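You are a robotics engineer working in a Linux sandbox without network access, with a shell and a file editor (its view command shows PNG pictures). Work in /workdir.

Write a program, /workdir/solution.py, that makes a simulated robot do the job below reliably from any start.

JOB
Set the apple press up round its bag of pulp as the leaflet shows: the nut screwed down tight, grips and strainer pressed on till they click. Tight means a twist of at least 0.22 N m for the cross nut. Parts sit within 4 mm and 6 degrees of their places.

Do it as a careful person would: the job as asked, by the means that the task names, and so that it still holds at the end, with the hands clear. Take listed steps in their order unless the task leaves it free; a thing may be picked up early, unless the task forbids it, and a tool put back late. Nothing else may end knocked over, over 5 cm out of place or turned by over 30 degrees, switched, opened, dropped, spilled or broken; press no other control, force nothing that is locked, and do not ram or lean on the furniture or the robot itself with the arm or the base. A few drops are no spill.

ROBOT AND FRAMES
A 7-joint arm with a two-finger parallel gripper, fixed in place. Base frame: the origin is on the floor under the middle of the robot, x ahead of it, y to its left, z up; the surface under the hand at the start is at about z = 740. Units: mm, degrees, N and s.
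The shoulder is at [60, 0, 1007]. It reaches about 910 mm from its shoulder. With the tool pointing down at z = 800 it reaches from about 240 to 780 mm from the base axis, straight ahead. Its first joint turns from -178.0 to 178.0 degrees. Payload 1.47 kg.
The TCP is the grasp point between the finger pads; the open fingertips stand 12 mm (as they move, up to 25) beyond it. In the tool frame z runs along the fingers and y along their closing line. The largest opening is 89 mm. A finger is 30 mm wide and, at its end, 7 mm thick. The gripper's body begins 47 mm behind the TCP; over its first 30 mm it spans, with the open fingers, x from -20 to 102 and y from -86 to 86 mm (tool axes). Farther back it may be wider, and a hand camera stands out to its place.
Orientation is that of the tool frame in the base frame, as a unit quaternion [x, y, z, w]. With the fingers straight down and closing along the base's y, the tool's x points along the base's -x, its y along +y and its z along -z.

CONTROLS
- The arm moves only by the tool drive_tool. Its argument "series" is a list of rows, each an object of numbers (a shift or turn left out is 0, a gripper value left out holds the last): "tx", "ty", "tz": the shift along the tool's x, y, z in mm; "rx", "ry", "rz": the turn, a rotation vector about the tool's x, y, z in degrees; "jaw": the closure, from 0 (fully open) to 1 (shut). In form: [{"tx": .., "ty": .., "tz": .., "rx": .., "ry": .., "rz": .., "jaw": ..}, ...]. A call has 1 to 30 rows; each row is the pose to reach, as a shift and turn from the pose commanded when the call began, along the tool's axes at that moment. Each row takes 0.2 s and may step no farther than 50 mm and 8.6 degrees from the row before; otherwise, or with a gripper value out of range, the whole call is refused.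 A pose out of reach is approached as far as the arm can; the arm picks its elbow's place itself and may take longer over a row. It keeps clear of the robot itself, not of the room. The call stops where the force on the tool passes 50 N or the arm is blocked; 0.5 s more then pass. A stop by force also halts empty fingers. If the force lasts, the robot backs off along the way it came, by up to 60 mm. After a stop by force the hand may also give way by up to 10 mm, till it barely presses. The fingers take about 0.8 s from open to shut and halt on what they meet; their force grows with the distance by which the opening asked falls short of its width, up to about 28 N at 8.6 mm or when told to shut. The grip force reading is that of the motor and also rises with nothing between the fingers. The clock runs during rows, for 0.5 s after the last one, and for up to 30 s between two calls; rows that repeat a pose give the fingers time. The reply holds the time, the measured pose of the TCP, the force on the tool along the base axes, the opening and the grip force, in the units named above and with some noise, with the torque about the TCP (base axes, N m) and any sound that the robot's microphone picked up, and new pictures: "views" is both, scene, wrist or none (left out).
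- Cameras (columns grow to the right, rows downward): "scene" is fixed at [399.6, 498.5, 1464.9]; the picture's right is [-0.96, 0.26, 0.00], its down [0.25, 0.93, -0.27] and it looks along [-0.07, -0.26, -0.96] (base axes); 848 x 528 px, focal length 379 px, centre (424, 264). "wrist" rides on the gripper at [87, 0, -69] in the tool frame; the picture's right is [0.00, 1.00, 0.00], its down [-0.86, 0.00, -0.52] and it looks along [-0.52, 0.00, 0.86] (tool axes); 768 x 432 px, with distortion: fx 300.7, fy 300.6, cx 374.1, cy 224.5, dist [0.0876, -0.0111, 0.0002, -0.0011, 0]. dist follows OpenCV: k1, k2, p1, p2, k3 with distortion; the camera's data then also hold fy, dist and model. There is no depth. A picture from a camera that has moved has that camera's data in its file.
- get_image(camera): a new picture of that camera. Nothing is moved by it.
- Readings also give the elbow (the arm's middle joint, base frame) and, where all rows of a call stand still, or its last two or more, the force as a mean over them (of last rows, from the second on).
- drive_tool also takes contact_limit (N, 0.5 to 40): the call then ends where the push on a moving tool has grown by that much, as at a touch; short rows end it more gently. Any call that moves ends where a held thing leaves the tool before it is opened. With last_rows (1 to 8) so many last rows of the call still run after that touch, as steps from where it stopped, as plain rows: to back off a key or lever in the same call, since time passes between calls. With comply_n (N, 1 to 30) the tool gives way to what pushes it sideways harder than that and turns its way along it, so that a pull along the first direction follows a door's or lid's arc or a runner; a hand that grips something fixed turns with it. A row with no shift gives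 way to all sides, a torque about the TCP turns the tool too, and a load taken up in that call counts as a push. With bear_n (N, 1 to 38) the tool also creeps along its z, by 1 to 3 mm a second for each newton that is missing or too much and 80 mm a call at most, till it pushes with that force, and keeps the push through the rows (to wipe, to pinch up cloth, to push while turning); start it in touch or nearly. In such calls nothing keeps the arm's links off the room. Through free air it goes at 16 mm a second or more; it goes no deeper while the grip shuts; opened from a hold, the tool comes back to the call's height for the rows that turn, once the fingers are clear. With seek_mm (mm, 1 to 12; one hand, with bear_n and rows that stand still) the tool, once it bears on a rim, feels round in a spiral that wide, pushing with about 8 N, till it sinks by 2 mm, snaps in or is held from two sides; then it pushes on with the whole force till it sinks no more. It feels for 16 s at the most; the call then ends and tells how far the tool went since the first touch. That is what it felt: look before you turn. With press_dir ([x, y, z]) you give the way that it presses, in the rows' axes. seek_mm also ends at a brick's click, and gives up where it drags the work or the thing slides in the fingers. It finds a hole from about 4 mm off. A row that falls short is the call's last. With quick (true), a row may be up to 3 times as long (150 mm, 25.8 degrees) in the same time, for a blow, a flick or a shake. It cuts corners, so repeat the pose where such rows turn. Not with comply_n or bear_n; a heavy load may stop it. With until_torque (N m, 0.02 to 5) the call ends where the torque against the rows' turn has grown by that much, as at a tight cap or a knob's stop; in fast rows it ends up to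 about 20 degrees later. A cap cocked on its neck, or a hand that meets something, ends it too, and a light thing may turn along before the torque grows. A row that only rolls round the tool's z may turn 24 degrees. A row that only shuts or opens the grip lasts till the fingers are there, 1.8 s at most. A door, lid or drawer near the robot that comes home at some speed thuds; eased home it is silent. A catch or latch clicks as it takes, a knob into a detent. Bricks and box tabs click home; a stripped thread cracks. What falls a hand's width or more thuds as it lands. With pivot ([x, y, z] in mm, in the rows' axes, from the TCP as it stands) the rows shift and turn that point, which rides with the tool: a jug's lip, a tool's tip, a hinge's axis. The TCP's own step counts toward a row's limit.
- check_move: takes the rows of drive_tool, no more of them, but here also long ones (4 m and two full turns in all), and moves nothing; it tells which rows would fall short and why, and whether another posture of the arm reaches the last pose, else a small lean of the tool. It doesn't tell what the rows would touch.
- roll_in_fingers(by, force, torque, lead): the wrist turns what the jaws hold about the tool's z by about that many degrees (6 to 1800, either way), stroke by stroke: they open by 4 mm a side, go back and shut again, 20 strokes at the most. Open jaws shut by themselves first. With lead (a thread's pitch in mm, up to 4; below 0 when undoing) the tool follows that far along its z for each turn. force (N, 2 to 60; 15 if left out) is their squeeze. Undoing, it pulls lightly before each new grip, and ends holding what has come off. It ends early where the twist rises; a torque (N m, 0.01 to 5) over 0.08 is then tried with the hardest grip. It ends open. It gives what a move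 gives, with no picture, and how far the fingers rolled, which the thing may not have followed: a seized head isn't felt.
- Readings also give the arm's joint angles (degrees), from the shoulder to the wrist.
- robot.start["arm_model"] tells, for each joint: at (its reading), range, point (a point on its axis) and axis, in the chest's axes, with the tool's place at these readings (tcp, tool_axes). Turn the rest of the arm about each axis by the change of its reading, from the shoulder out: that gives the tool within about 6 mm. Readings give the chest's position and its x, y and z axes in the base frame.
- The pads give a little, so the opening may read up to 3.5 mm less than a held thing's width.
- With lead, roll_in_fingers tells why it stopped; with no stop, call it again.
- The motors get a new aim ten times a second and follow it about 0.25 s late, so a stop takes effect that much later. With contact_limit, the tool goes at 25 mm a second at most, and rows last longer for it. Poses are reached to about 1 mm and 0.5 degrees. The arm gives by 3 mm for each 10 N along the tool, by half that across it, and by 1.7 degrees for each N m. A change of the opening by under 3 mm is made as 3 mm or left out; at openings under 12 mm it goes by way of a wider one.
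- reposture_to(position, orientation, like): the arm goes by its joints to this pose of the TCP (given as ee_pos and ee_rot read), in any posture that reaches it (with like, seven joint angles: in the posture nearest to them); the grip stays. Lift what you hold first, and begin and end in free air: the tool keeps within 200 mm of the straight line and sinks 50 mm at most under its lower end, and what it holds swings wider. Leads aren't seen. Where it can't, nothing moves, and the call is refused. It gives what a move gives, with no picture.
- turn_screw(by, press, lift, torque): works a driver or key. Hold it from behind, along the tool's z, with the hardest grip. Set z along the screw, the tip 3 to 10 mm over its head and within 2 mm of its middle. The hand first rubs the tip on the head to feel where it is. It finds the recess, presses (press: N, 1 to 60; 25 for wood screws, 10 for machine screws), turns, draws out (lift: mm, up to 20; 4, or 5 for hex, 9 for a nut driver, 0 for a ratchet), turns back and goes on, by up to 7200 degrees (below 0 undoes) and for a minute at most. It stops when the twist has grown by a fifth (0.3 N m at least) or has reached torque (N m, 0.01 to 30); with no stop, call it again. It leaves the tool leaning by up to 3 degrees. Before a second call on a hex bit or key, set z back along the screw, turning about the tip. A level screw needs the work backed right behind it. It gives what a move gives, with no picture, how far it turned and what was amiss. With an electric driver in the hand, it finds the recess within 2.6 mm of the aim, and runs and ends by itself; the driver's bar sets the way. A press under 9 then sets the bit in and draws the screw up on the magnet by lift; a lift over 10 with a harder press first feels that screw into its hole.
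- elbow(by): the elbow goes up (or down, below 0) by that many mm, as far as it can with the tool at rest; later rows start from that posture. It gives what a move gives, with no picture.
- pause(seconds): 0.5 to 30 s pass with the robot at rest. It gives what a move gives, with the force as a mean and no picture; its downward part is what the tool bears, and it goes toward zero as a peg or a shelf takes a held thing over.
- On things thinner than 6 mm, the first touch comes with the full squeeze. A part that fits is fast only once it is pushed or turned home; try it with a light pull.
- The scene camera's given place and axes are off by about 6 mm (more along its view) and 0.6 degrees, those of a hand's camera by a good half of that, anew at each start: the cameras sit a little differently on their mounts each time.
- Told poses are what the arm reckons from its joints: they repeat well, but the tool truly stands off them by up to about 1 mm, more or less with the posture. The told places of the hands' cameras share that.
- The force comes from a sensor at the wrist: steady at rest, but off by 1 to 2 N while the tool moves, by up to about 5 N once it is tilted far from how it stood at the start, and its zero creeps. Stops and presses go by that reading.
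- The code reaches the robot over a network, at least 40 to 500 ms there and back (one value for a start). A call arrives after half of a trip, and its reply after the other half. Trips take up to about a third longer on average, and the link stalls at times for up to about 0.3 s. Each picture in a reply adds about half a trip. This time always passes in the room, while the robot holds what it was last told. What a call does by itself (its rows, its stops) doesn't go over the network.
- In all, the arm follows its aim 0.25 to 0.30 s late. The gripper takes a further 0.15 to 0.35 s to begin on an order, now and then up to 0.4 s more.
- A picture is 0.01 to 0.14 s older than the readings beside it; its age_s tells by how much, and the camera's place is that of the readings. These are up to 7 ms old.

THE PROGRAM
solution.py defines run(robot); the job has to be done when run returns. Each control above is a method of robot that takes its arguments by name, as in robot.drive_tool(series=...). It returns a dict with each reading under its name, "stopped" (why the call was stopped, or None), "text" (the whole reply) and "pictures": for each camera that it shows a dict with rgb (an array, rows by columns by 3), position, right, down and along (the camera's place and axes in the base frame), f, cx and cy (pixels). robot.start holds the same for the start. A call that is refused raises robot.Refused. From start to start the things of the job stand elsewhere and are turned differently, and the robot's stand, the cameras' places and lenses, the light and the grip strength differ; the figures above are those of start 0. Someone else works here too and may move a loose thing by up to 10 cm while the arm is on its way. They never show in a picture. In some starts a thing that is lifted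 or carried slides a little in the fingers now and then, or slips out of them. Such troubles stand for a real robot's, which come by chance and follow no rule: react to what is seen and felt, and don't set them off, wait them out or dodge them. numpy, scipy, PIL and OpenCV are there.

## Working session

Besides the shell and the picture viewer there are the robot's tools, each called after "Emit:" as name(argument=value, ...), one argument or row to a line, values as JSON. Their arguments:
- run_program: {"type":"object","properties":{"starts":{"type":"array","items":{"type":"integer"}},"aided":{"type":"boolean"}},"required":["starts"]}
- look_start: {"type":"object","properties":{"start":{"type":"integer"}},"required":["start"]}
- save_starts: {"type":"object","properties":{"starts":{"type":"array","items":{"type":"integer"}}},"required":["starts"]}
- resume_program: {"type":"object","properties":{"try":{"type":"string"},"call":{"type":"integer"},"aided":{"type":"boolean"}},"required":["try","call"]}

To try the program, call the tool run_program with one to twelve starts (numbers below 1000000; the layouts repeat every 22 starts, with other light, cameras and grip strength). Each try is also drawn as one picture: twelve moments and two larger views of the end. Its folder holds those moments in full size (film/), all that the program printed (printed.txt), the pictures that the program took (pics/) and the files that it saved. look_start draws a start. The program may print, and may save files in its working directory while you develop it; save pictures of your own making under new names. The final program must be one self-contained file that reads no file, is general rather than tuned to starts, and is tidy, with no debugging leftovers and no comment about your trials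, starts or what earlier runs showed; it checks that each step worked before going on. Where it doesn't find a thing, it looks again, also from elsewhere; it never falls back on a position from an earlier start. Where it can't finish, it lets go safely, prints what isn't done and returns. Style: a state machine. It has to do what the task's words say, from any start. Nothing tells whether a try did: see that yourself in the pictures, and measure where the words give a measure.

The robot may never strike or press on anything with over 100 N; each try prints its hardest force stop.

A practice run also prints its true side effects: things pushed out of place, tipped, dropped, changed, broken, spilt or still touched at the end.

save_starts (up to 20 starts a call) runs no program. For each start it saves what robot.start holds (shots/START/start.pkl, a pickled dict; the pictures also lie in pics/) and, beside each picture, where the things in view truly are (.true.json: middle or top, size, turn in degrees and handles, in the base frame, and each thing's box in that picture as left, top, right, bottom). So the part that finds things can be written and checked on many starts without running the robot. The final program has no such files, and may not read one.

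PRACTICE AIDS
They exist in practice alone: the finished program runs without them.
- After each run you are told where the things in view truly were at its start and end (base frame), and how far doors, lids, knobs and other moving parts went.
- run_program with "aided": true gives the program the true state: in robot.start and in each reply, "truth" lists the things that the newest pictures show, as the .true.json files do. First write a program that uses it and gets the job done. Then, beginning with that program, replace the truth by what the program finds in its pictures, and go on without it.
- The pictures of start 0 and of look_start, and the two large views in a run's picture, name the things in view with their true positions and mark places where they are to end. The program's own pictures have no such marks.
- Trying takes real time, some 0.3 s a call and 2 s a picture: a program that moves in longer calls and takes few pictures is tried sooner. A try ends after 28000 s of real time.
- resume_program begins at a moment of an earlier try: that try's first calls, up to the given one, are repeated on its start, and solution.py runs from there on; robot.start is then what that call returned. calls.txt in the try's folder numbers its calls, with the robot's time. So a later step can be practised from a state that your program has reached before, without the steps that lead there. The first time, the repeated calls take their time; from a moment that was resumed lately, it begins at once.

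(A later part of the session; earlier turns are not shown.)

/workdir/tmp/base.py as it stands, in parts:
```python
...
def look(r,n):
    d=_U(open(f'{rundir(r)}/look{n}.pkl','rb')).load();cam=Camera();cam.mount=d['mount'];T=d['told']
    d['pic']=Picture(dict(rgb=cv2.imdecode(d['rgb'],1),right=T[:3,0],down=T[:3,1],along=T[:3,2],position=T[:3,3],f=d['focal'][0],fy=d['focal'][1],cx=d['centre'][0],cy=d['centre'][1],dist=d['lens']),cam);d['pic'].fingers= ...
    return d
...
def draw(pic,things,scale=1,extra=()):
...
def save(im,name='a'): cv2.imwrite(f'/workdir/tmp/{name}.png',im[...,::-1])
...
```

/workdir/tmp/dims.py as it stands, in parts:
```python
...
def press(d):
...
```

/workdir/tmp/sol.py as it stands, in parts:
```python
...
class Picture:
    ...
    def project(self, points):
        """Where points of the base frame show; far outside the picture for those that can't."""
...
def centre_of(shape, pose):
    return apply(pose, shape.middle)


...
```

Emit:
run_program(
  starts=[134,135,136,137,138,139,140,141,142,143],
)

```text
start 134: the program ran to its end; ended at 1533 s after 734 calls; force stops 0; side effects: none; picture: runs/041_start134/film.png
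truly, at the start (base frame, mm): half plate middle [474.0, -255.0, 758.0], turned -78.0 degrees; half plate middle [593.0, -278.0, 758.0], turned -78.0 degrees; press block middle [263.0, -519.0, 752.0], turned 81.0 degrees; press block middle [327.0, -103.0, 752.0], turned 121.0 degrees; press block middle [341.0, -239.0, 752.0], turned -80.0 degrees; press block middle [336.0, -361.0, 752.0], turned -2.0 degrees; press block middle [365.0, -424.0, 752.0], turned 178.0 degrees; press block middle [402.0, -568.0, 752.0], turned -70.0 degrees; thrust plate middle [524.0, -461.0, 753.0], turned 129.0 degrees; blue juice dish middle [614.0, 263.0, 762.0], turned 95.0 degrees; green basket half middle [690.0, 107.0, 792.0], turned -167.0 degrees; red basket half middle [393.0, 182.0, 792.0], turned 142.0 degrees; basket pin middle [499.0, 383.0, 795.0], turned -90.0 degrees; basket pin middle [554.0, 383.0, 795.0], turned -90.0 degrees; cross nut middle [335.0, 379.0, 755.0], turned 37.0 degrees; outlet strainer middle [445.0, 383.0, 791.0], turned -90.0 degrees
truly, at the end (base frame, mm): half plate middle [573.0, -52.0, 908.0], turned -89.0 degrees; half plate middle [498.0, -54.0, 908.0], turned 91.0 degrees; press block middle [536.0, -92.0, 962.0], turned -179.0 degrees; press block middle [534.0, -16.0, 962.0], turned -178.0 degrees; press block middle [573.0, -53.0, 946.0], turned -89.0 degrees; press block middle [536.0, -91.0, 930.0], turned 1.0 degrees; press block middle [497.0, -55.0, 946.0], turned -89.0 degrees; press block middle [535.0, -15.0, 930.0], turned 1.0 degrees; thrust plate middle [535.0, -52.0, 987.0], turned 167.0 degrees; blue juice dish middle [371.0, -50.0, 765.0], turned 90.0 degrees; green basket half middle [573.0, -52.0, 862.0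], turned -90.0 degrees; red basket half middle [497.0, -53.0, 862.0], turned 90.0 degrees; basket pin middle [536.0, -152.0, 868.0], turned 135.0 degrees; basket pin middle [535.0, 47.0, 868.0], turned -44.0 degrees; cross nut middle [535.0, -52.0, 1020.0], turned -40.0 degrees; outlet strainer middle [397.0, -52.0, 818.0], turned 75.0 degrees
block: the fingers didn't close on it
The press is set up.

start 135: the program ran to its end; ended at 1599 s after 772 calls; force stops 0; side effects: none; picture: runs/041_start135/film.png
truly, at the start (base frame, mm): half plate middle [488.0, 240.0, 758.0], turned -47.0 degrees; half plate middle [607.0, 301.0, 758.0], turned -49.0 degrees; press block middle [320.0, 211.0, 752.0], turned 52.0 degrees; press block middle [374.0, 181.0, 752.0], turned 43.0 degrees; press block middle [427.0, 117.0, 752.0], turned 35.0 degrees; press block middle [305.0, 275.0, 752.0], turned 40.0 degrees; press block middle [476.0, 51.0, 752.0], turned 43.0 degrees; press block middle [538.0, 8.0, 752.0], turned -106.0 degrees; thrust plate middle [648.0, 118.0, 753.0], turned 132.0 degrees; blue juice dish middle [145.0, 363.0, 762.0], turned 16.0 degrees; green basket half middle [257.0, 737.0, 792.0], turned -34.0 degrees; red basket half middle [135.0, 571.0, 792.0], turned 125.0 degrees; basket pin middle [46.0, 730.0, 795.0], turned -45.0 degrees; basket pin middle [85.0, 769.0, 795.0], turned -45.0 degrees; cross nut middle [-34.0, 540.0, 760.0], turned -49.0 degrees; outlet strainer middle [9.0, 692.0, 791.0], turned -45.0 degrees
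truly, at the end (base frame, mm): half plate middle [352.0, 422.0, 908.0], turned 135.0 degrees; half plate middle [405.0, 476.0, 908.0], turned -45.0 degrees; press block middle [405.0, 422.0, 962.0], turned 45.0 degrees; press block middle [352.0, 476.0, 930.0], turned 45.0 degrees; press block middle [405.0, 422.0, 930.0], turned 46.0 degrees; press block middle [351.0, 476.0, 962.0], turned 46.0 degrees; press block middle [352.0, 422.0, 946.0], turned 135.0 degrees; press block middle [405.0, 476.0, 946.0], turned -45.0 degrees; thrust plate middle [379.0, 448.0, 987.0], turned -172.0 degrees; blue juice dish middle [263.0, 332.0, 762.0], turned 135.0 degrees; green basket half middle [406.0, 476.0, 862.0], turned -45.0 degrees; red basket half middle [352.0, 422.0, 862.0], turned 135.0 degrees; basket pin middle [309.0, 518.0, 868.0], turned 16.0 degrees; basket pin middle [449.0, 378.0, 868.0], turned -30.0 degrees; cross nut middle [380.0, 448.0, 1020.0], turned -176.0 degrees; outlet strainer middle [282.0, 350.0, 818.0], turned 60.0 degrees
grip: it left the fingers
The press is set up.

start 136: the program ran to its end; ended at 2122 s after 884 calls; force stops 0; side effects: none; picture: runs/041_start136/film.png
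truly, at the start (base frame, mm): half plate middle [440.0, -324.0, 758.0], turned -90.0 degrees; half plate middle [566.0, -327.0, 758.0], turned -86.0 degrees; press block middle [269.0, -90.0, 752.0], turned -98.0 degrees; press block middle [286.0, -270.0, 752.0], turned -36.0 degrees; press block middle [308.0, -360.0, 752.0], turned 2.0 degrees; press block middle [279.0, -408.0, 752.0], turned -4.0 degrees; press block middle [364.0, -482.0, 752.0], turned 33.0 degrees; press block middle [324.0, -611.0, 752.0], turned -68.0 degrees; thrust plate middle [509.0, -507.0, 753.0], turned -91.0 degrees; blue juice dish middle [304.0, 116.0, 762.0], turned 22.0 degrees; green basket half middle [662.0, 141.0, 792.0], turned -161.0 degrees; red basket half middle [435.0, 141.0, 792.0], turned 88.0 degrees; basket pin middle [449.0, 333.0, 795.0], turned -90.0 degrees; basket pin middle [504.0, 333.0, 795.0], turned -90.0 degrees; cross nut middle [280.0, 297.0, 755.0], turned -94.0 degrees; outlet strainer middle [395.0, 333.0, 791.0], turned -90.0 degrees
truly, at the end (base frame, mm): half plate middle [525.0, -101.0, 908.0], turned -90.0 degrees; half plate middle [449.0, -101.0, 908.0], turned 90.0 degrees; press block middle [486.0, -63.0, 962.0], turned 0.0 degrees; press block middle [487.0, -63.0, 930.0], turned 0.0 degrees; press block middle [448.0, -101.0, 946.0], turned 90.0 degrees; press block middle [524.0, -101.0, 946.0], turned -90.0 degrees; press block middle [486.0, -139.0, 930.0], turned 180.0 degrees; press block middle [486.0, -139.0, 962.0], turned 0.0 degrees; thrust plate middle [485.0, -101.0, 987.0], turned -60.0 degrees; blue juice dish middle [321.0, -102.0, 762.0], turned 90.0 degrees; green basket half middle [524.0, -101.0, 862.0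], turned -90.0 degrees; red basket half middle [449.0, -101.0, 862.0], turned 90.0 degrees; basket pin middle [486.0, -201.0, 868.0], turned 118.0 degrees; basket pin middle [486.0, -2.0, 868.0], turned -30.0 degrees; cross nut middle [485.0, -102.0, 1020.0], turned -82.0 degrees; outlet strainer middle [347.0, -102.0, 818.0], turned 74.0 degrees
pin: it left the fingers
nut: it left the fingers
dish: it has slid too far in the fingers
dish: it left the fingers
The press is set up.

start 137: the program ran to its end; ended at 3818 s after 1301 calls; force stops 0; side effects: none; picture: runs/041_start137/film.png
truly, at the start (base frame, mm): half plate middle [484.0, -226.0, 758.0], turned -84.0 degrees; half plate middle [610.0, -213.0, 758.0], turned -117.0 degrees; press block middle [350.0, -100.0, 752.0], turned -162.0 degrees; press block middle [325.0, -291.0, 752.0], turned 8.0 degrees; press block middle [345.0, -247.0, 752.0], turned 0.0 degrees; press block middle [336.0, -533.0, 752.0], turned 163.0 degrees; press block middle [417.0, -368.0, 752.0], turned -5.0 degrees; press block middle [347.0, -465.0, 752.0], turned -8.0 degrees; thrust plate middle [611.0, -483.0, 753.0], turned -86.0 degrees; blue juice dish middle [310.0, 308.0, 762.0], turned 28.0 degrees; green basket half middle [758.0, 220.0, 792.0], turned -8.0 degrees; red basket half middle [493.0, 268.0, 792.0], turned -61.0 degrees; basket pin middle [499.0, 433.0, 795.0], turned -90.0 degrees; basket pin middle [554.0, 433.0, 795.0], turned -90.0 degrees; cross nut middle [362.0, 527.0, 755.0], turned 161.0 degrees; outlet strainer middle [445.0, 433.0, 791.0], turned -90.0 degrees
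truly, at the end (base frame, mm): half plate middle [496.0, -2.0, 908.0], turned 90.0 degrees; half plate middle [571.0, -2.0, 908.0], turned -90.0 degrees; press block middle [533.0, 36.0, 962.0], turned 180.0 degrees; press block middle [571.0, -2.0, 946.0], turned -90.0 degrees; press block middle [533.0, -40.0, 962.0], turned -180.0 degrees; press block middle [534.0, -40.0, 930.0], turned 179.0 degrees; press block middle [534.0, 36.0, 930.0], turned 0.0 degrees; press block middle [495.0, -2.0, 946.0], turned 90.0 degrees; thrust plate middle [535.0, -2.0, 987.0], turned -49.0 degrees; blue juice dish middle [310.0, 308.0, 762.0], turned 28.0 degrees; green basket half middle [573.0, -3.0, 862.0], turned -90.0 degrees; red basket half middle [497.0, -2.0, 862.0], turned 90.0 degrees; basket pin middle [535.0, -101.0, 868.0], turned 135.0 degrees; basket pin middle [535.0, 97.0, 868.0], turned -46.0 degrees; cross nut middle [535.0, -2.0, 1020.0], turned -51.0 degrees; outlet strainer middle [445.0, 433.0, 791.0], turned -90.0 degrees
block: it left the fingers
block: it isn't seen in the fingers
grip: it left the fingers
grip: no grasp fits
grip: it isn't in view
grip: no grasp fits
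grip: no grasp fits
grip: the arm was stopped on its way
grip: no grasp fits
grip: no grasp fits
grip: no grasp fits
Not done: grip, dish, strainer

start 138: the program ran to its end; ended at 1647 s after 747 calls; force stops 0; side effects: none; picture: runs/041_start138/film.png
truly, at the start (base frame, mm): half plate middle [477.0, -195.0, 758.0], turned -89.0 degrees; half plate middle [608.0, -178.0, 758.0], turned -127.0 degrees; press block middle [363.0, -314.0, 752.0], turned 9.0 degrees; press block middle [328.0, -106.0, 752.0], turned -165.0 degrees; press block middle [348.0, -190.0, 752.0], turned -12.0 degrees; press block middle [325.0, -253.0, 752.0], turned 11.0 degrees; press block middle [418.0, -402.0, 752.0], turned 132.0 degrees; press block middle [330.0, -467.0, 752.0], turned 83.0 degrees; thrust plate middle [553.0, -375.0, 753.0], turned -94.0 degrees; blue juice dish middle [345.0, 530.0, 762.0], turned -107.0 degrees; green basket half middle [647.0, 248.0, 792.0], turned 140.0 degrees; red basket half middle [424.0, 327.0, 792.0], turned 94.0 degrees; basket pin middle [499.0, 483.0, 795.0], turned -90.0 degrees; basket pin middle [554.0, 483.0, 795.0], turned -90.0 degrees; cross nut middle [293.0, 336.0, 755.0], turned -83.0 degrees; outlet strainer middle [445.0, 483.0, 791.0], turned -90.0 degrees
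truly, at the end (base frame, mm): half plate middle [498.0, 47.0, 908.0], turned 92.0 degrees; half plate middle [573.0, 50.0, 908.0], turned -88.0 degrees; press block middle [498.0, 47.0, 946.0], turned -89.0 degrees; press block middle [535.0, 86.0, 962.0], turned -178.0 degrees; press block middle [536.0, 11.0, 962.0], turned 2.0 degrees; press block middle [574.0, 50.0, 946.0], turned 92.0 degrees; press block middle [534.0, 86.0, 930.0], turned -178.0 degrees; press block middle [537.0, 10.0, 930.0], turned -178.0 degrees; thrust plate middle [535.0, 48.0, 987.0], turned -49.0 degrees; blue juice dish middle [369.0, 48.0, 762.0], turned 90.0 degrees; green basket half middle [573.0, 50.0, 862.0], turned -89.0 degrees; red basket half middle [497.0, 48.0, 862.0], turned 91.0 degrees; basket pin middle [534.0, 148.0, 868.0], turned -29.0 degrees; basket pin middle [536.0, -51.0, 868.0], turned 135.0 degrees; cross nut middle [535.0, 48.0, 1020.0], turned 123.0 degrees; outlet strainer middle [397.0, 48.0, 818.0], turned 14.0 degrees
The press is set up.

start 139: the program ran to its end; ended at 1852 s after 751 calls; force stops 0; side effects: none; picture: runs/041_start139/film.png
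truly, at the start (base frame, mm): half plate middle [505.0, 225.0, 758.0], turned -44.0 degrees; half plate middle [600.0, 294.0, 758.0], turned -48.0 degrees; press block middle [358.0, 175.0, 752.0], turned 38.0 degrees; press block middle [293.0, 231.0, 752.0], turned 24.0 degrees; press block middle [424.0, 122.0, 752.0], turned 65.0 degrees; press block middle [483.0, 63.0, 752.0], turned 44.0 degrees; press block middle [573.0, 40.0, 752.0], turned 55.0 degrees; press block middle [759.0, 16.0, 752.0], turned 60.0 degrees; thrust plate middle [690.0, 116.0, 753.0], turned -125.0 degrees; blue juice dish middle [143.0, 387.0, 762.0], turned 24.0 degrees; green basket half middle [373.0, 610.0, 792.0], turned -115.0 degrees; red basket half middle [175.0, 536.0, 792.0], turned 138.0 degrees; basket pin middle [82.0, 694.0, 795.0], turned -45.0 degrees; basket pin middle [121.0, 733.0, 795.0], turned -45.0 degrees; cross nut middle [220.0, 813.0, 755.0], turned 163.0 degrees; outlet strainer middle [44.0, 656.0, 791.0], turned -45.0 degrees
truly, at the end (base frame, mm): half plate middle [389.0, 386.0, 908.0], turned 136.0 degrees; half plate middle [442.0, 439.0, 908.0], turned -44.0 degrees; press block middle [389.0, 385.0, 946.0], turned 136.0 degrees; press block middle [388.0, 440.0, 962.0], turned 46.0 degrees; press block middle [443.0, 386.0, 962.0], turned 46.0 degrees; press block middle [442.0, 440.0, 946.0], turned -44.0 degrees; press block middle [389.0, 439.0, 930.0], turned 45.0 degrees; press block middle [443.0, 386.0, 930.0], turned 45.0 degrees; thrust plate middle [415.0, 413.0, 987.0], turned -85.0 degrees; blue juice dish middle [297.0, 295.0, 762.0], turned 135.0 degrees; green basket half middle [442.0, 440.0, 862.0], turned -45.0 degrees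; red basket half middle [388.0, 386.0, 862.0], turned 135.0 degrees; basket pin middle [345.0, 483.0, 868.0], turned 37.0 degrees; basket pin middle [486.0, 343.0, 868.0], turned 1.0 degrees; cross nut middle [415.0, 412.0, 1020.0], turned -11.0 degrees; outlet strainer middle [318.0, 315.0, 818.0], turned 60.0 degrees
The press is set up.

start 140: the program ran to its end; ended at 1528 s after 709 calls; force stops 0; side effects: none; picture: runs/041_start140/film.png
truly, at the start (base frame, mm): half plate middle [444.0, -386.0, 758.0], turned -90.0 degrees; half plate middle [559.0, -317.0, 758.0], turned -71.0 degrees; press block middle [264.0, -164.0, 752.0], turned 124.0 degrees; press block middle [314.0, 31.0, 752.0], turned 79.0 degrees; press block middle [467.0, -495.0, 752.0], turned 175.0 degrees; press block middle [311.0, -582.0, 752.0], turned 0.0 degrees; press block middle [314.0, -454.0, 752.0], turned 7.0 degrees; press block middle [313.0, -303.0, 752.0], turned 47.0 degrees; thrust plate middle [459.0, -598.0, 753.0], turned -115.0 degrees; blue juice dish middle [337.0, 423.0, 762.0], turned -57.0 degrees; green basket half middle [622.0, 193.0, 792.0], turned 127.0 degrees; red basket half middle [423.0, 183.0, 792.0], turned 99.0 degrees; basket pin middle [449.0, 333.0, 795.0], turned -90.0 degrees; basket pin middle [504.0, 333.0, 795.0], turned -90.0 degrees; cross nut middle [272.0, 177.0, 755.0], turned -125.0 degrees; outlet strainer middle [395.0, 333.0, 791.0], turned -90.0 degrees
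truly, at the end (base frame, mm): half plate middle [448.0, -102.0, 908.0], turned 91.0 degrees; half plate middle [523.0, -101.0, 908.0], turned -89.0 degrees; press block middle [485.0, -63.0, 930.0], turned -179.0 degrees; press block middle [485.0, -63.0, 962.0], turned 2.0 degrees; press block middle [487.0, -139.0, 962.0], turned -178.0 degrees; press block middle [448.0, -102.0, 946.0], turned 91.0 degrees; press block middle [486.0, -139.0, 930.0], turned 1.0 degrees; press block middle [524.0, -100.0, 946.0], turned -89.0 degrees; thrust plate middle [486.0, -101.0, 987.0], turned -77.0 degrees; blue juice dish middle [321.0, -102.0, 762.0], turned -90.0 degrees; green basket half middle [523.0, -101.0, 862.0], turned -90.0 degrees; red basket half middle [448.0, -101.0, 862.0], turned 90.0 degrees; basket pin middle [486.0, -201.0, 868.0], turned 135.0 degrees; basket pin middle [485.0, -2.0, 868.0], turned -28.0 degrees; cross nut middle [485.0, -102.0, 1020.0], turned 106.0 degrees; outlet strainer middle [347.0, -102.0, 818.0], turned 75.0 degrees
The press is set up.

start 141: the program ran to its end; ended at 1728 s after 744 calls; force stops 0; side effects: none; picture: runs/041_start141/film.png
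truly, at the start (base frame, mm): half plate middle [438.0, -218.0, 758.0], turned -81.0 degrees; half plate middle [568.0, -252.0, 758.0], turned -73.0 degrees; press block middle [281.0, -92.0, 752.0], turned 12.0 degrees; press block middle [300.0, -162.0, 752.0], turned 9.0 degrees; press block middle [573.0, -439.0, 752.0], turned 140.0 degrees; press block middle [299.0, -358.0, 752.0], turned 12.0 degrees; press block middle [436.0, -409.0, 752.0], turned 59.0 degrees; press block middle [307.0, -419.0, 752.0], turned -5.0 degrees; thrust plate middle [279.0, -508.0, 753.0], turned 5.0 degrees; blue juice dish middle [290.0, 210.0, 762.0], turned 175.0 degrees; green basket half middle [634.0, 248.0, 792.0], turned 105.0 degrees; red basket half middle [429.0, 265.0, 792.0], turned 110.0 degrees; basket pin middle [449.0, 433.0, 795.0], turned -90.0 degrees; basket pin middle [504.0, 433.0, 795.0], turned -90.0 degrees; cross nut middle [599.0, 496.0, 755.0], turned 107.0 degrees; outlet strainer middle [395.0, 433.0, 791.0], turned -90.0 degrees
truly, at the end (base frame, mm): half plate middle [448.0, -1.0, 908.0], turned 90.0 degrees; half plate middle [524.0, -2.0, 908.0], turned -90.0 degrees; press block middle [487.0, 38.0, 962.0], turned 179.0 degrees; press block middle [524.0, -1.0, 946.0], turned 90.0 degrees; press block middle [486.0, -38.0, 962.0], turned 179.0 degrees; press block middle [486.0, -39.0, 930.0], turned -1.0 degrees; press block middle [448.0, 0.0, 946.0], turned -90.0 degrees; press block middle [486.0, 37.0, 930.0], turned -1.0 degrees; thrust plate middle [486.0, -2.0, 987.0], turned 67.0 degrees; blue juice dish middle [319.0, -1.0, 765.0], turned -92.0 degrees; green basket half middle [524.0, -3.0, 862.0], turned -90.0 degrees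; red basket half middle [448.0, -2.0, 862.0], turned 90.0 degrees; basket pin middle [486.0, -102.0, 868.0], turned 136.0 degrees; basket pin middle [485.0, 97.0, 868.0], turned -45.0 degrees; cross nut middle [485.0, -2.0, 1020.0], turned -64.0 degrees; outlet strainer middle [347.0, -2.0, 818.0], turned 15.0 degrees
The press is set up.

start 142: the program ran to its end; ended at 1837 s after 884 calls; force stops 0; side effects: none; picture: runs/041_start142/film.png
truly, at the start (base frame, mm): half plate middle [514.0, 229.0, 758.0], turned -37.0 degrees; half plate middle [594.0, 361.0, 758.0], turned -35.0 degrees; press block middle [196.0, 311.0, 752.0], turned -95.0 degrees; press block middle [280.0, 253.0, 752.0], turned 42.0 degrees; press block middle [425.0, 125.0, 752.0], turned 52.0 degrees; press block middle [476.0, 85.0, 752.0], turned 28.0 degrees; press block middle [622.0, -9.0, 752.0], turned -84.0 degrees; press block middle [522.0, 36.0, 752.0], turned -144.0 degrees; thrust plate middle [738.0, 133.0, 753.0], turned -98.0 degrees; blue juice dish middle [113.0, 388.0, 762.0], turned 64.0 degrees; green basket half middle [317.0, 699.0, 792.0], turned -125.0 degrees; red basket half middle [163.0, 575.0, 792.0], turned -41.0 degrees; basket pin middle [46.0, 730.0, 795.0], turned -45.0 degrees; basket pin middle [85.0, 769.0, 795.0], turned -45.0 degrees; cross nut middle [-114.0, 642.0, 755.0], turned 152.0 degrees; outlet strainer middle [9.0, 692.0, 791.0], turned -45.0 degrees
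truly, at the end (base frame, mm): half plate middle [406.0, 473.0, 908.0], turned -45.0 degrees; half plate middle [353.0, 420.0, 908.0], turned 135.0 degrees; press block middle [406.0, 419.0, 962.0], turned -135.0 degrees; press block middle [407.0, 473.0, 946.0], turned 135.0 degrees; press block middle [352.0, 419.0, 946.0], turned -45.0 degrees; press block middle [406.0, 419.0, 930.0], turned 45.0 degrees; press block middle [353.0, 473.0, 962.0], turned 45.0 degrees; press block middle [353.0, 473.0, 930.0], turned -135.0 degrees; thrust plate middle [380.0, 448.0, 987.0], turned -53.0 degrees; blue juice dish middle [262.0, 332.0, 762.0], turned 135.0 degrees; green basket half middle [407.0, 475.0, 862.0], turned -45.0 degrees; red basket half middle [353.0, 421.0, 862.0], turned 135.0 degrees; basket pin middle [309.0, 518.0, 868.0], turned 16.0 degrees; basket pin middle [451.0, 378.0, 868.0], turned 29.0 degrees; cross nut middle [380.0, 448.0, 1020.0], turned -154.0 degrees; outlet strainer middle [282.0, 350.0, 818.0], turned 60.0 degrees
green half: the fingers didn't close on it
block: it left the fingers
The press is set up.

start 143: the program ran to its end; ended at 3431 s after 1344 calls; force stops 0; side effects: none; picture: runs/041_start143/film.png
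truly, at the start (base frame, mm): half plate middle [433.0, -265.0, 758.0], turned -82.0 degrees; half plate middle [553.0, -221.0, 758.0], turned -84.0 degrees; press block middle [277.0, -56.0, 752.0], turned 3.0 degrees; press block middle [312.0, -145.0, 752.0], turned 176.0 degrees; press block middle [278.0, -252.0, 752.0], turned 2.0 degrees; press block middle [269.0, -301.0, 752.0], turned 5.0 degrees; press block middle [309.0, -363.0, 752.0], turned 8.0 degrees; press block middle [357.0, -451.0, 752.0], turned 6.0 degrees; thrust plate middle [542.0, -437.0, 753.0], turned -157.0 degrees; blue juice dish middle [274.0, 108.0, 762.0], turned 56.0 degrees; green basket half middle [602.0, 280.0, 792.0], turned 148.0 degrees; red basket half middle [398.0, 249.0, 792.0], turned 92.0 degrees; basket pin middle [449.0, 433.0, 795.0], turned -90.0 degrees; basket pin middle [504.0, 433.0, 795.0], turned -90.0 degrees; cross nut middle [259.0, 338.0, 755.0], turned 124.0 degrees; outlet strainer middle [395.0, 433.0, 791.0], turned -90.0 degrees
truly, at the end (base frame, mm): half plate middle [523.0, -1.0, 908.0], turned -89.0 degrees; half plate middle [448.0, -3.0, 908.0], turned 92.0 degrees; press block middle [487.0, -40.0, 962.0], turned -178.0 degrees; press block middle [484.0, 36.0, 930.0], turned -178.0 degrees; press block middle [524.0, -1.0, 946.0], turned -88.0 degrees; press block middle [448.0, -3.0, 946.0], turned 92.0 degrees; press block middle [485.0, 36.0, 962.0], turned 2.0 degrees; press block middle [487.0, -40.0, 930.0], turned 2.0 degrees; thrust plate middle [485.0, -2.0, 987.0], turned -112.0 degrees; blue juice dish middle [320.0, -2.0, 762.0], turned 90.0 degrees; green basket half middle [523.0, -1.0, 862.0], turned -89.0 degrees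; red basket half middle [448.0, -2.0, 862.0], turned 91.0 degrees; basket pin middle [486.0, -101.0, 868.0], turned 135.0 degrees; basket pin middle [485.0, 98.0, 868.0], turned -45.0 degrees; cross nut middle [485.0, -2.0, 1020.0], turned -67.0 degrees; outlet strainer middle [347.0, -2.0, 818.0], turned -171.0 degrees
red half: it left the fingers
red half: the fingers met something on the way down
block: it left the fingers
block: it left the fingers
block: it has slid too far in the fingers
strainer: it isn't in view
The press is set up.
```

```bash
cd /workdir; for s in 134 141; do echo == $s; grep -n "plan dish" runs/041_start$s/log.txt; awk '/plan dish/{f=1} f' runs/041_start$s/log.txt | cut -c1-200 | head -60; done
```

```text
== 134
528:   plan dish fit it 2.51 [614.3 262.9 761.9] [-48.5 1.4 27.1] [0.17 -0.98]
   plan dish fit it 2.51 [614.3 262.9 761.9] [-48.5 1.4 27.1] [0.17 -0.98]
approach #655 t1383 w1972
      look 659
   seen 0.84 [-0.20 -0.22 0.10]
grasp #659 t1395 w1979
   grasp 2.70 3.00 [-0.18 -0.07 -0.00 0.11 -0.01 -0.04] [1.00 0.40 0.00]
lift #664 t1403 w1984
   lifted 2.70 [0.8 0.5 -1.2] [-0.07 0.18 0.04]
      look 667
   hold 0.71 0.05 [-1.7 -0.0 2.1 0.1 -0.2 -0.1]
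carry #667 t1406 w1989
   low way 55
line_up #675 t1424 w2005
      look 676
   hold 0.84 0.03 [-1.6 -0.0 2.1 0.2 -0.1 -0.1]
   press [0.57 0.12 0.07 0.00 -0.01 -0.00]
   frame [0.00 0.00 0.00 0.00 0.00 0.00] [0.00 0.00 0.00 0.00 0.00 0.00]
lower #680 t1431 w2013
   lowered 0 3.86 True [0.00 0.00]
release #681 t1434 w2016
inspect #683 t1437 w2018
      look 684
   press [-0.18 0.35 0.49 0.01 -0.01 -0.13]
   placed 0.73 [-0.3 0.5 0.1 -0.2 1.0 -0.1]
plan #684 t1438 w2019
   plan strainer fit it 1.66 [445.6 382.3 791.5] [-0.0 -0.0 27.0] [-0.00 -1.00]
approach #684 t1438 w2028
      look 688
   seen 0.65 [0.30 0.39 -0.01]
grasp #688 t1454 w2038
   grasp 27.20 27.60 [0.17 -0.58 0.01 -0.09 0.09 0.07] [0.80 0.50 0.00]
lift #693 t1462 w2042
   lifted 27.20 [0.80 0.50 -0.60] [-0.08 0.13 0.01]
      look 696
   hold 0.74 0 [-0.84 -0.02 0.14 0.09 -0.50 -0.00]
carry #696 t1466 w2047
   low way 73
line_up #706 t1489 w2068
      look 707
   hold 0.71 0 [-1.00 -0.01 0.28 0.05 -0.54 -0.01]
   press [0.32 0.40 -0.10 0.01 0.02 0.13]
   frame [0.00 0.00 0.00 0.00 0.00 0.00] [0.00 0.00 0.00 0.00 0.00 0.00]
lower #710 t1493 w2074
   lowered 0 -0.27 True [0.00 0.00]
release #711 t1499 w2079
inspect #713 t1502 w2081
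      look 714
   press [0.51 0.30 -0.06 -0.00 0.00 -0.11]
   placed 0.84 [-0.04 -0.02 0.58 -0.55 0.05 0.00]
press_home #714 t1503 w2083
      look 719
   press [0.02 0.35 -0.12 0.01 -0.05 0.09]
   touch [-0.2 0.0 1.4] [0.80 0.60 0.70]
      drive_tool.heard: snap
   pushed [-3.7 1.0 -12.6] [-0.01 0.62 0.09] [-4.2 1.4 25.7] snap
inspect #732 t1530 w2106
      look 733
   press [0.34 0.27 0.05 -0.02 -0.04 -0.16]
   placed 0.80 [0.12 0.11 0.39 -0.86 0.12 0.00]
plan #733 t1530 w2108
== 141
539:   plan dish fit it 6.33 [290.4 210.3 763.3] [48.5 4.1 23.7] [-0.34 -0.94]
   plan dish fit it 6.33 [290.4 210.3 763.3] [48.5 4.1 23.7] [-0.34 -0.94]
approach #667 t1557 w2078
      look 672
   seen 0.75 [-0.79 0.27 -0.46]
grasp #672 t1569 w2086
   grasp 2.90 3.00 [0.31 -0.35 0.20 0.19 0.06 0.28] [0.30 -0.50 -0.20]
lift #676 t1577 w2091
   lifted 2.90 [0.3 -0.5 -1.5] [0.10 0.07 0.00]
      look 679
   hold 0.85 0 [-1.7 0.2 1.8 0.2 -0.7 0.1]
carry #679 t1582 w2096
   low way 55
line_up #686 t1600 w2113
      look 687
   hold 0.80 0.03 [-2.1 0.3 2.1 0.2 -0.7 0.0]
   press [-0.01 -0.32 0.42 0.00 0.02 0.02]
   frame [0.00 0.00 0.00 0.00 0.00 0.00] [0.00 0.00 0.00 0.00 0.00 0.00]
lower #690 t1608 w2122
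   lowered 0 3.04 True [0.00 0.00]
release #691 t1610 w2125
inspect #693 t1614 w2128
      look 694
   press [-0.5 0.7 -1.1 -0.0 0.0 0.1]
   placed 0.52 [0.1 0.3 -0.9 -1.6 1.9 0.7]
plan #694 t1616 w2130
   plan strainer fit it 1.96 [395.7 432.6 792.5] [-0.0 -0.0 27.0] [-0.00 -1.00]
approach #694 t1616 w2135
      look 698
   seen 0.63 [0.0 1.1 0.0]
grasp #698 t1632 w2145
   grasp 27.40 27.60 [0.02 -0.51 -0.18 0.17 0.05 0.11] [0.80 -0.20 -0.30]
lift #703 t1640 w2150
   lifted 27.40 [0.80 -0.30 -0.80] [0.01 0.12 -0.01]
      look 706
   hold 0.62 0 [-0.56 -0.02 0.84 0.02 -0.05 -0.00]
carry #706 t1645 w2155
   low way 81
line_up #718 t1674 w2182
      look 719
   hold 0.54 0 [-0.62 -0.03 0.79 0.03 -0.42 -0.01]
   press [-0.59 -0.46 -0.74 0.00 -0.02 -0.19]
   frame [0.00 0.00 0.00 0.00 0.00 0.00] [0.00 0.00 0.00 0.00 0.00 0.00]
lower #722 t1679 w2189
   lowered 0 -0.51 True [0.00 0.00]
release #723 t1685 w2195
inspect #725 t1689 w2197
      look 726
   press [0.10 -0.30 -0.94 0.00 0.02 -0.14]
   placed 0.87 [0.44 -0.77 0.20 -0.88 -0.71 -0.01]
press_home #726 t1690 w2199
      look 731
   press [-1.1 0.3 -0.9 0.0 -0.0 -0.1]
   touch [0.91 0.41 0.51] [0.60 -0.10 -0.40]
      drive_tool.heard: snap
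   pushed [-1.6 0.1 -9.5] [0.91 0.21 -0.79] [-2.9 0.6 18.3] snap
inspect #742 t1724 w2225
      look 743
   press [-0.4 0.3 -1.0 0.0 0.0 0.0]
   placed 0.82 [-0.0 -0.5 -0.1 -1.2 -1.4 -0.0]
plan #743 t1725 w2227
```

View /workdir/runs/041_start134/film.png

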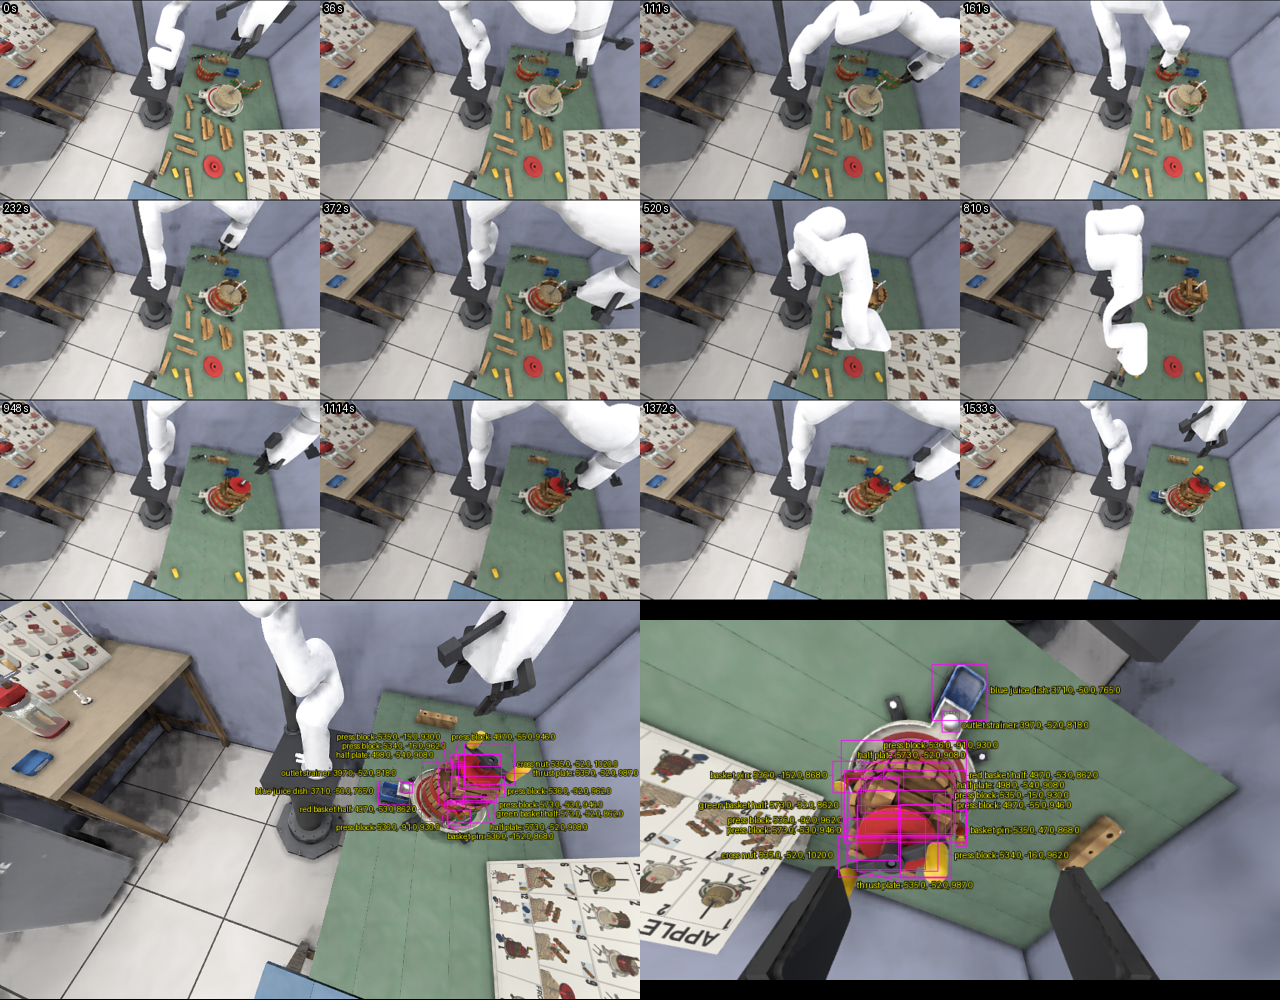

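```bash
cd /workdir; ls runs/041_start134 | grep -v -e '^look' -e '^st' ; ls runs/041_start134/film; for d in runs/03[458]_* runs/041_*; do [ -f $d/log.txt ] && echo "$d $(awk '/plan dish/{f=1} /plan strainer/{f=0} f' $d/log.txt | grep -e lowered -e 'placed' -e 'pushed' -e ' hold ' | tail -3 | cut -c1-70 | tr '\n' '|')"; done; cat tmp/v.py; cat tmp/t7.py; cat tmp/base.py
```

```text
calls.txt
film
film.png
log.txt
pics
printed.txt
solution.py
00_0s.png
01_36s.png
02_111s.png
03_161s.png
04_232s.png
05_372s.png
06_520s.png
07_810s.png
08_948s.png
09_1114s.png
10_1372s.png
11_1533s.png
runs/034_start102 
runs/034_start103 
runs/034_start104 
runs/034_start105 
runs/034_start106 
runs/034_start107 
runs/034_start108 
runs/034_start109 
runs/034_start110 
runs/034_start111 
runs/034_start112 
runs/034_start113 
runs/035_start114    hold 0.80 0 [-0.1 -0.1 1.3 -0.5 0.1 -0.3]|   lowered 0 -0.30 True [0.00 0.00]|   placed 0.85 [0.12 0.42 0.04 0.21 -0.94 -0.79]|
runs/035_start115    hold 0.86 0 [-1.3 -0.1 0.8 -0.3 0.5 -0.1]|   lowered 0 1.02 True [0.00 0.00]|   placed 0.88 [0.01 -0.51 0.52 -0.19 -0.06 -0.20]|
runs/035_start116 
runs/035_start117    hold 0.82 0 [0.17 0.08 0.59 0.21 0.52 -0.19]|   lowered 1 -0.68 True [-0.80 -0.41]|   placed 0.88 [-0.27 -0.59 -0.15 -0.45 -0.44 0.01]|
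runs/035_start118    hold 0.87 0 [0.38 0.13 -0.11 0.27 -0.38 -0.04]|   lowered 0 0.79 True [0.00 0.00]|   placed 0.90 [0.2 -2.0 -0.0 0.1 0.3 0.1]|
runs/035_start119    hold 0.87 0 [-0.0 -0.0 1.4 -0.2 0.3 0.0]|   lowered 0 0.68 True [0.00 0.00]|   placed 0.84 [-0.79 -0.36 -0.10 0.16 0.25 -0.09]|
runs/035_start120    hold 0.89 0 [-0.92 -0.02 0.22 0.36 -0.36 0.15]|   lowered 0 1.04 True [0.00 0.00]|   placed 0.89 [0.22 0.05 0.30 -0.00 0.29 -0.42]|
runs/035_start121    hold 0.84 0 [-0.50 0.14 0.93 0.36 -0.77 0.03]|   lowered 0 1.99 True [0.00 0.00]|   placed 0.86 [1.3 0.4 -0.1 -0.0 -0.4 -0.7]|
runs/035_start122 
runs/035_start123    hold 0.77 0.03 [-0.5 -0.3 3.1 0.5 0.2 0.2]|   lowered 0 -0.05 True [0.00 0.00]|   placed 0.86 [0.30 0.12 -0.00 -0.24 -0.12 0.37]|
runs/038_start124    hold 0.82 0 [-0.16 0.18 0.40 -0.13 0.23 -0.21]|   lowered 0 -0.24 True [0.00 0.00]|   placed 0.86 [-1.5 1.0 -0.8 0.1 0.3 0.4]|
runs/038_start125    hold 0.83 0 [-0.33 0.08 -0.26 -0.09 -0.14 -0.13]|   lowered 3 0.46 True [1.4 0.0]|   placed 0.81 [0.82 0.20 0.55 0.54 -0.57 0.15]|
runs/038_start126    hold 0.85 0 [-0.8 0.1 1.7 -0.4 1.6 -0.5]|   lowered 0 1.95 True [0.00 0.00]|   placed 0.89 [1.7 -0.1 1.2 0.9 -0.3 -0.3]|
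runs/038_start127    hold 0.79 0 [0.18 0.42 -0.23 -0.07 0.47 -0.49]|   lowered 0 1.28 True [0.00 0.00]|   placed 0.82 [0.1 1.5 -0.4 1.8 -0.3 0.2]|
runs/038_start128    hold 0.81 0 [-0.89 0.08 0.49 -0.43 0.45 -0.15]|   lowered 1 0.91 True [-0.50 0.75]|   placed 0.80 [-0.7 0.2 0.4 1.0 1.3 -1.6]|
runs/038_start129    hold 0.80 0.03 [-0.41 0.53 0.55 -0.06 0.61 -0.32]|   lowered 0 0.86 True [0.00 0.00]|   placed 0.84 [0.2 -1.1 0.1 -0.3 -0.0 -0.3]|
runs/038_start130    hold 0.85 0 [-0.19 -0.09 -0.08 -0.05 -0.98 0.15]|   lowered 0 1.88 True [0.00 0.00]|   placed 0.84 [-0.4 -0.3 1.2 -0.2 0.6 -0.2]|
runs/038_start131    hold 0.86 0 [-0.7 0.3 1.2 -0.1 0.1 -0.3]|   lowered 0 -0.05 True [0.00 0.00]|   placed 0.86 [-0.70 0.01 -0.28 0.19 0.34 0.18]|
runs/038_start132    hold 0.76 0 [0.47 -0.06 0.34 -0.08 0.08 0.11]|   lowered 2 2.74 True [-1.7 0.6]|   placed 0.86 [-0.1 -0.9 0.2 0.5 0.6 -1.2]|
runs/038_start133    hold 0.89 0 [-1.1 -0.1 0.2 -0.2 -0.2 0.0]|   lowered 0 0.48 True [0.00 0.00]|   placed 0.86 [0.17 0.17 0.14 -0.49 0.22 0.10]|
runs/041_start134    hold 0.84 0.03 [-1.6 -0.0 2.1 0.2 -0.1 -0.1]|   lowered 0 3.86 True [0.00 0.00]|   placed 0.73 [-0.3 0.5 0.1 -0.2 1.0 -0.1]|
runs/041_start135    hold 0.75 0 [0.5 0.1 1.0 0.4 -0.0 -0.1]|   lowered 0 -0.46 True [0.00 0.00]|   placed 0.81 [0.1 -0.5 -1.1 -0.2 -0.0 -0.0]|
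runs/041_start136    hold 0.89 0 [-0.29 0.01 0.03 0.37 -0.35 -0.06]|   lowered 0 2.00 True [0.00 0.00]|   placed 0.84 [0.50 0.06 0.64 0.40 0.07 -0.14]|
runs/041_start137 
runs/041_start138    hold 0.87 0 [-0.36 -0.08 -0.46 0.04 -0.90 -0.06]|   lowered 1 1.56 True [-0.90 0.08]|   placed 0.86 [-1.5 0.5 0.0 -0.2 -0.5 -0.8]|
runs/041_start139    hold 0.79 0.03 [0.3 0.5 4.0 0.1 -0.8 -0.3]|   lowered 1 -0.59 True [-0.78 -0.45]|   placed 0.75 [-1.7 0.6 -1.2 1.4 -1.3 0.9]|
runs/041_start140    hold 0.82 0 [0.10 0.13 0.08 0.07 -0.69 0.04]|   lowered 0 1.02 True [0.00 0.00]|   placed 0.85 [-0.12 -0.58 0.30 0.30 -0.16 0.26]|
runs/041_start141    hold 0.80 0.03 [-2.1 0.3 2.1 0.2 -0.7 0.0]|   lowered 0 3.04 True [0.00 0.00]|   placed 0.52 [0.1 0.3 -0.9 -1.6 1.9 0.7]|
runs/041_start142    hold 0.80 0 [-0.1 0.2 1.2 0.1 0.3 -0.2]|   lowered 1 -0.83 True [-0.77 -0.46]|   placed 0.85 [1.3 -2.7 -0.7 -2.3 -0.7 -0.5]|
runs/041_start143    hold 0.80 0.03 [0.7 0.1 2.5 -0.1 -0.9 -0.1]|   lowered 1 0.67 True [-0.78 -0.46]|   placed 0.79 [1.0 -0.7 -0.4 -1.9 -0.6 -0.8]|
from base import *
# v.py RUN n[:x0,y0,x1,y1[,scale]] ...
r=sys.argv[1];ims=[]
for a in sys.argv[2:]:
    n,*c=a.split(':')
    d=look(r,int(n));site=d['site'];pic=d['pic']
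    things=[(sh,d['drift']@T) for sh,T in site.things(d['held'])]
    if d['held']: things.append((d['held'].shape,d['tool']@d['hold']))
    c=[int(v) for v in c[0].split(',')] if c else [0,0,768,432,1]
    s=c[4] if len(c)>4 else max(1,768//(c[2]-c[0]))
    im=draw(pic,things,s);raw=draw(pic,[],s)
    cut=lambda im:im[c[1]*s:c[3]*s,c[0]*s:c[2]*s]
    ims.append(np.hstack([cut(raw),cut(im)]))
w=max(i.shape[1] for i in ims)
save(np.vstack([np.pad(i,((0,0),(0,w-i.shape[1]),(0,0))) for i in ims]))
from base import *
r=sys.argv[1];ims=[]
for n in map(int,sys.argv[2:]):
    d=look(r,n);pic=d['pic']
    t=d['held'] or d['move'].part
    pose=d['tool']@d['hold'] if d['held'] else t.pose
    c=pic.project(centre_of(t.shape,pose));h=60 if d['held'] else 40;s=300//(2*h)+1
    x0,y0=np.clip(c.astype(int)-h,0,[768-2*h,432-2*h])
    cut=lambda im:cv2.resize(im[y0*s:(y0+2*h)*s,x0*s:(x0+2*h)*s],(300,300))
    a=cut(draw(pic,[],s));cv2.putText(a,str(n),(5,20),0,.6,(255,255,0),2)
    ims.append(np.vstack([a,cut(draw(pic,[(t.shape,pose)],s))]))
rows=[np.hstack(ims[i:i+5]+[np.zeros_like(ims[0])]*(5-len(ims[i:i+5]))) for i in range(0,len(ims),5)]
save(np.vstack(rows))
import sys,pickle,glob,os,json,time
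_src=''.join(open(f).read() for f in sorted(glob.glob('/workdir/src/[a-z]_*.py')))
with open(f'/workdir/tmp/sol{os.getpid()}.tmp','w') as _f: _f.write(_src)
os.replace(f'/workdir/tmp/sol{os.getpid()}.tmp','/workdir/tmp/sol.py')
sys.path.insert(0,'/workdir/tmp')
from sol import *
def load(s): return pickle.load(open(f'/workdir/shots/{s}/start.pkl','rb'))
KN={'half plate':'half plate','press block':'block','thrust plate':'thrust plate','blue juice dish':'dish','green basket half':'green half','red basket half':'red half','basket pin':'pin','cross nut':'nut','outlet strainer':'strainer','yellow grip':'grip'}
def truth_pose(t):
    k=KN[t['name']];c=np.array(t['centre']);y=t['yaw'];S=SHAPES[k]
    if k.endswith(' half') or k=='half plate': R=turn(z=y+90)
    elif k=='dish': R=turn(z=y+90)
    elif k=='nut' and t['tilt']>45: R=turn(z=y)@turn(x=90)
    elif k=='grip' and t['tilt']>45: R=turn(z=y)@turn(y=90)
    else: R=turn(z=y)
    return k,shift(*c)@R@shift(*-S.middle)
def truths(s):
    out=[]
    for c in('scene','wrist'):
        for t in json.load(open(f'/workdir/shots/{s}/pics/000_{c}.true.json'))['things']:
            if not any(t['centre']==o['centre'] for o in out): out.append(t)
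    return [truth_pose(t) for t in out]
def true_press(s):
    T=dict((k,T) for k,T in truths(s))['strainer'];y=round(bearing(T[:3,0])+90)
    return shift(T[0,3],T[1,3],740)@turn(z=y)@shift(90,-435)
def toolof(d):
    T=shift(*d['ee_pos']);T[:3,:3]=Rotation.from_quat(d['ee_rot']).as_matrix();return T
import sol
def _ga(s,n):
    if n in('stacks','stack_colours'):
        o=Shape(s.__dict__['solids'],step=100);s.stacks,s.stack_colours=o.stacks,o.stack_colours;return getattr(s,n)
    raise AttributeError(n)
Shape.__getattr__=_ga
class _Dummy:
    survey=plan=carry=None
class _U(pickle.Unpickler):
    def find_class(s,m,n): return _Dummy if m=='__main__' else super().find_class(m,n)
    def persistent_load(s,k): return getattr(sol,k[6:],_Dummy) if k.startswith('class:') else FEET if k=='feet' else SHAPES[k]
def rundir(r): return glob.glob(f'/workdir/runs/{r}*')[0]
def look(r,n):
    d=_U(open(f'{rundir(r)}/look{n}.pkl','rb')).load();cam=Camera();cam.mount=d['mount'];T=d['told']
    d['pic']=Picture(dict(rgb=cv2.imdecode(d['rgb'],1),right=T[:3,0],down=T[:3,1],along=T[:3,2],position=T[:3,3],f=d['focal'][0],fy=d['focal'][1],cx=d['centre'][0],cy=d['centre'][1],dist=d['lens']),cam);d['pic'].fingers=[(finger_shape(d['opening']),d['tool'])]
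    return d
def looks(r): return sorted(int(f.split('look')[-1][:-4]) for f in glob.glob(f'{rundir(r)}/look*.pkl'))
def state(r,n): return _U(open(f'{rundir(r)}/st{n}.pkl','rb')).load()
def draw(pic,things,scale=1,extra=()):
    im=cv2.resize(pic.rgb.astype(np.uint8),None,fx=scale,fy=scale,interpolation=cv2.INTER_CUBIC)
    for k,t in enumerate(things):
        e=Edges(pic,*t,[o for o in things if o is not t])
        for p in e.pixels: cv2.circle(im,tuple(((p+.5)*scale-.5).round().astype(int)),1 if scale>1.5 else 0,(255,0,255),-1)
    for sh,T in extra:
        for p in pic.project(apply(T,sh.points)):
            if pic.holds(p): cv2.circle(im,tuple(((p+.5)*scale-.5).round().astype(int)),1,(0,255,255),-1)
    return im
def save(im,name='a'): cv2.imwrite(f'/workdir/tmp/{name}.png',im[...,::-1])
np.set_printoptions(suppress=True,precision=2,linewidth=160)
def true_site(s):
    ref=pickle.load(open('/workdir/tmp/site19.pkl','rb'));P=true_press(s);K=Kinematics(load(s))
    site=Site.__new__(Site);site.press=Thing('press',P);site.fitted=[];site.spindle=Thing('spindle',P);site.low,site.high=ref.low,ref.high
    site.fixtures=[(sh,P) for sh,_ in ref.fixtures];site.bounds=[(sh,P) for sh,_ in ref.bounds[:-1]]+[(ref.bounds[-1][0],shift(*K.shoulder))]
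    site.loose=[Thing(k,T) for k,T in truths(s)]+[Thing('rack',P@shift(-35,435))]
    return site,K
def runpics(r,cam):
    out=[]
    for f in sorted(glob.glob(f'{rundir(r)}/pics/*wrist.png')):
        if not os.path.exists(f[:-3]+'json'): continue
        d=json.load(open(f[:-3]+'json'));d['rgb']=cv2.imread(f)[...,::-1];out.append((os.path.basename(f),d))
        if len(out)>12: break
    return out
```

```bash
cd /workdir/tmp; cat > td.py <<'E'
from base import *
ims=[]
for r,ns in (('041_start134',(667,676,684,733)),('041_start141',(679,687,694,743))):
  row=[[],[]]
  for n in ns:
    d=look(r,n);pic=d['pic'];site=d['site']
    t=d['held'] if d['held'] and d['held'].kind=='dish' else [p for p in site.loose+site.fitted if p.kind=='dish'][0]
    pose=d['tool']@d['hold'] if d['held'] else d['drift']@t.pose
    c=pic.project(centre_of(t.shape,pose));h=90;s=3
    x0,y0=np.clip(c.astype(int)-h,0,[768-2*h,432-2*h])
    cut=lambda im:cv2.resize(im[y0*s:(y0+2*h)*s,x0*s:(x0+2*h)*s],(360,360))
    row[0].append(cut(draw(pic,[],s)));row[1].append(cut(draw(pic,[(t.shape,pose),(site.press.shape,d['drift']@site.press.pose)],s)))
  ims+=[np.hstack(x) for x in row]
save(np.vstack(ims))
E
OMP_NUM_THREADS=1 python3 td.py
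```

```text
(no output)
```

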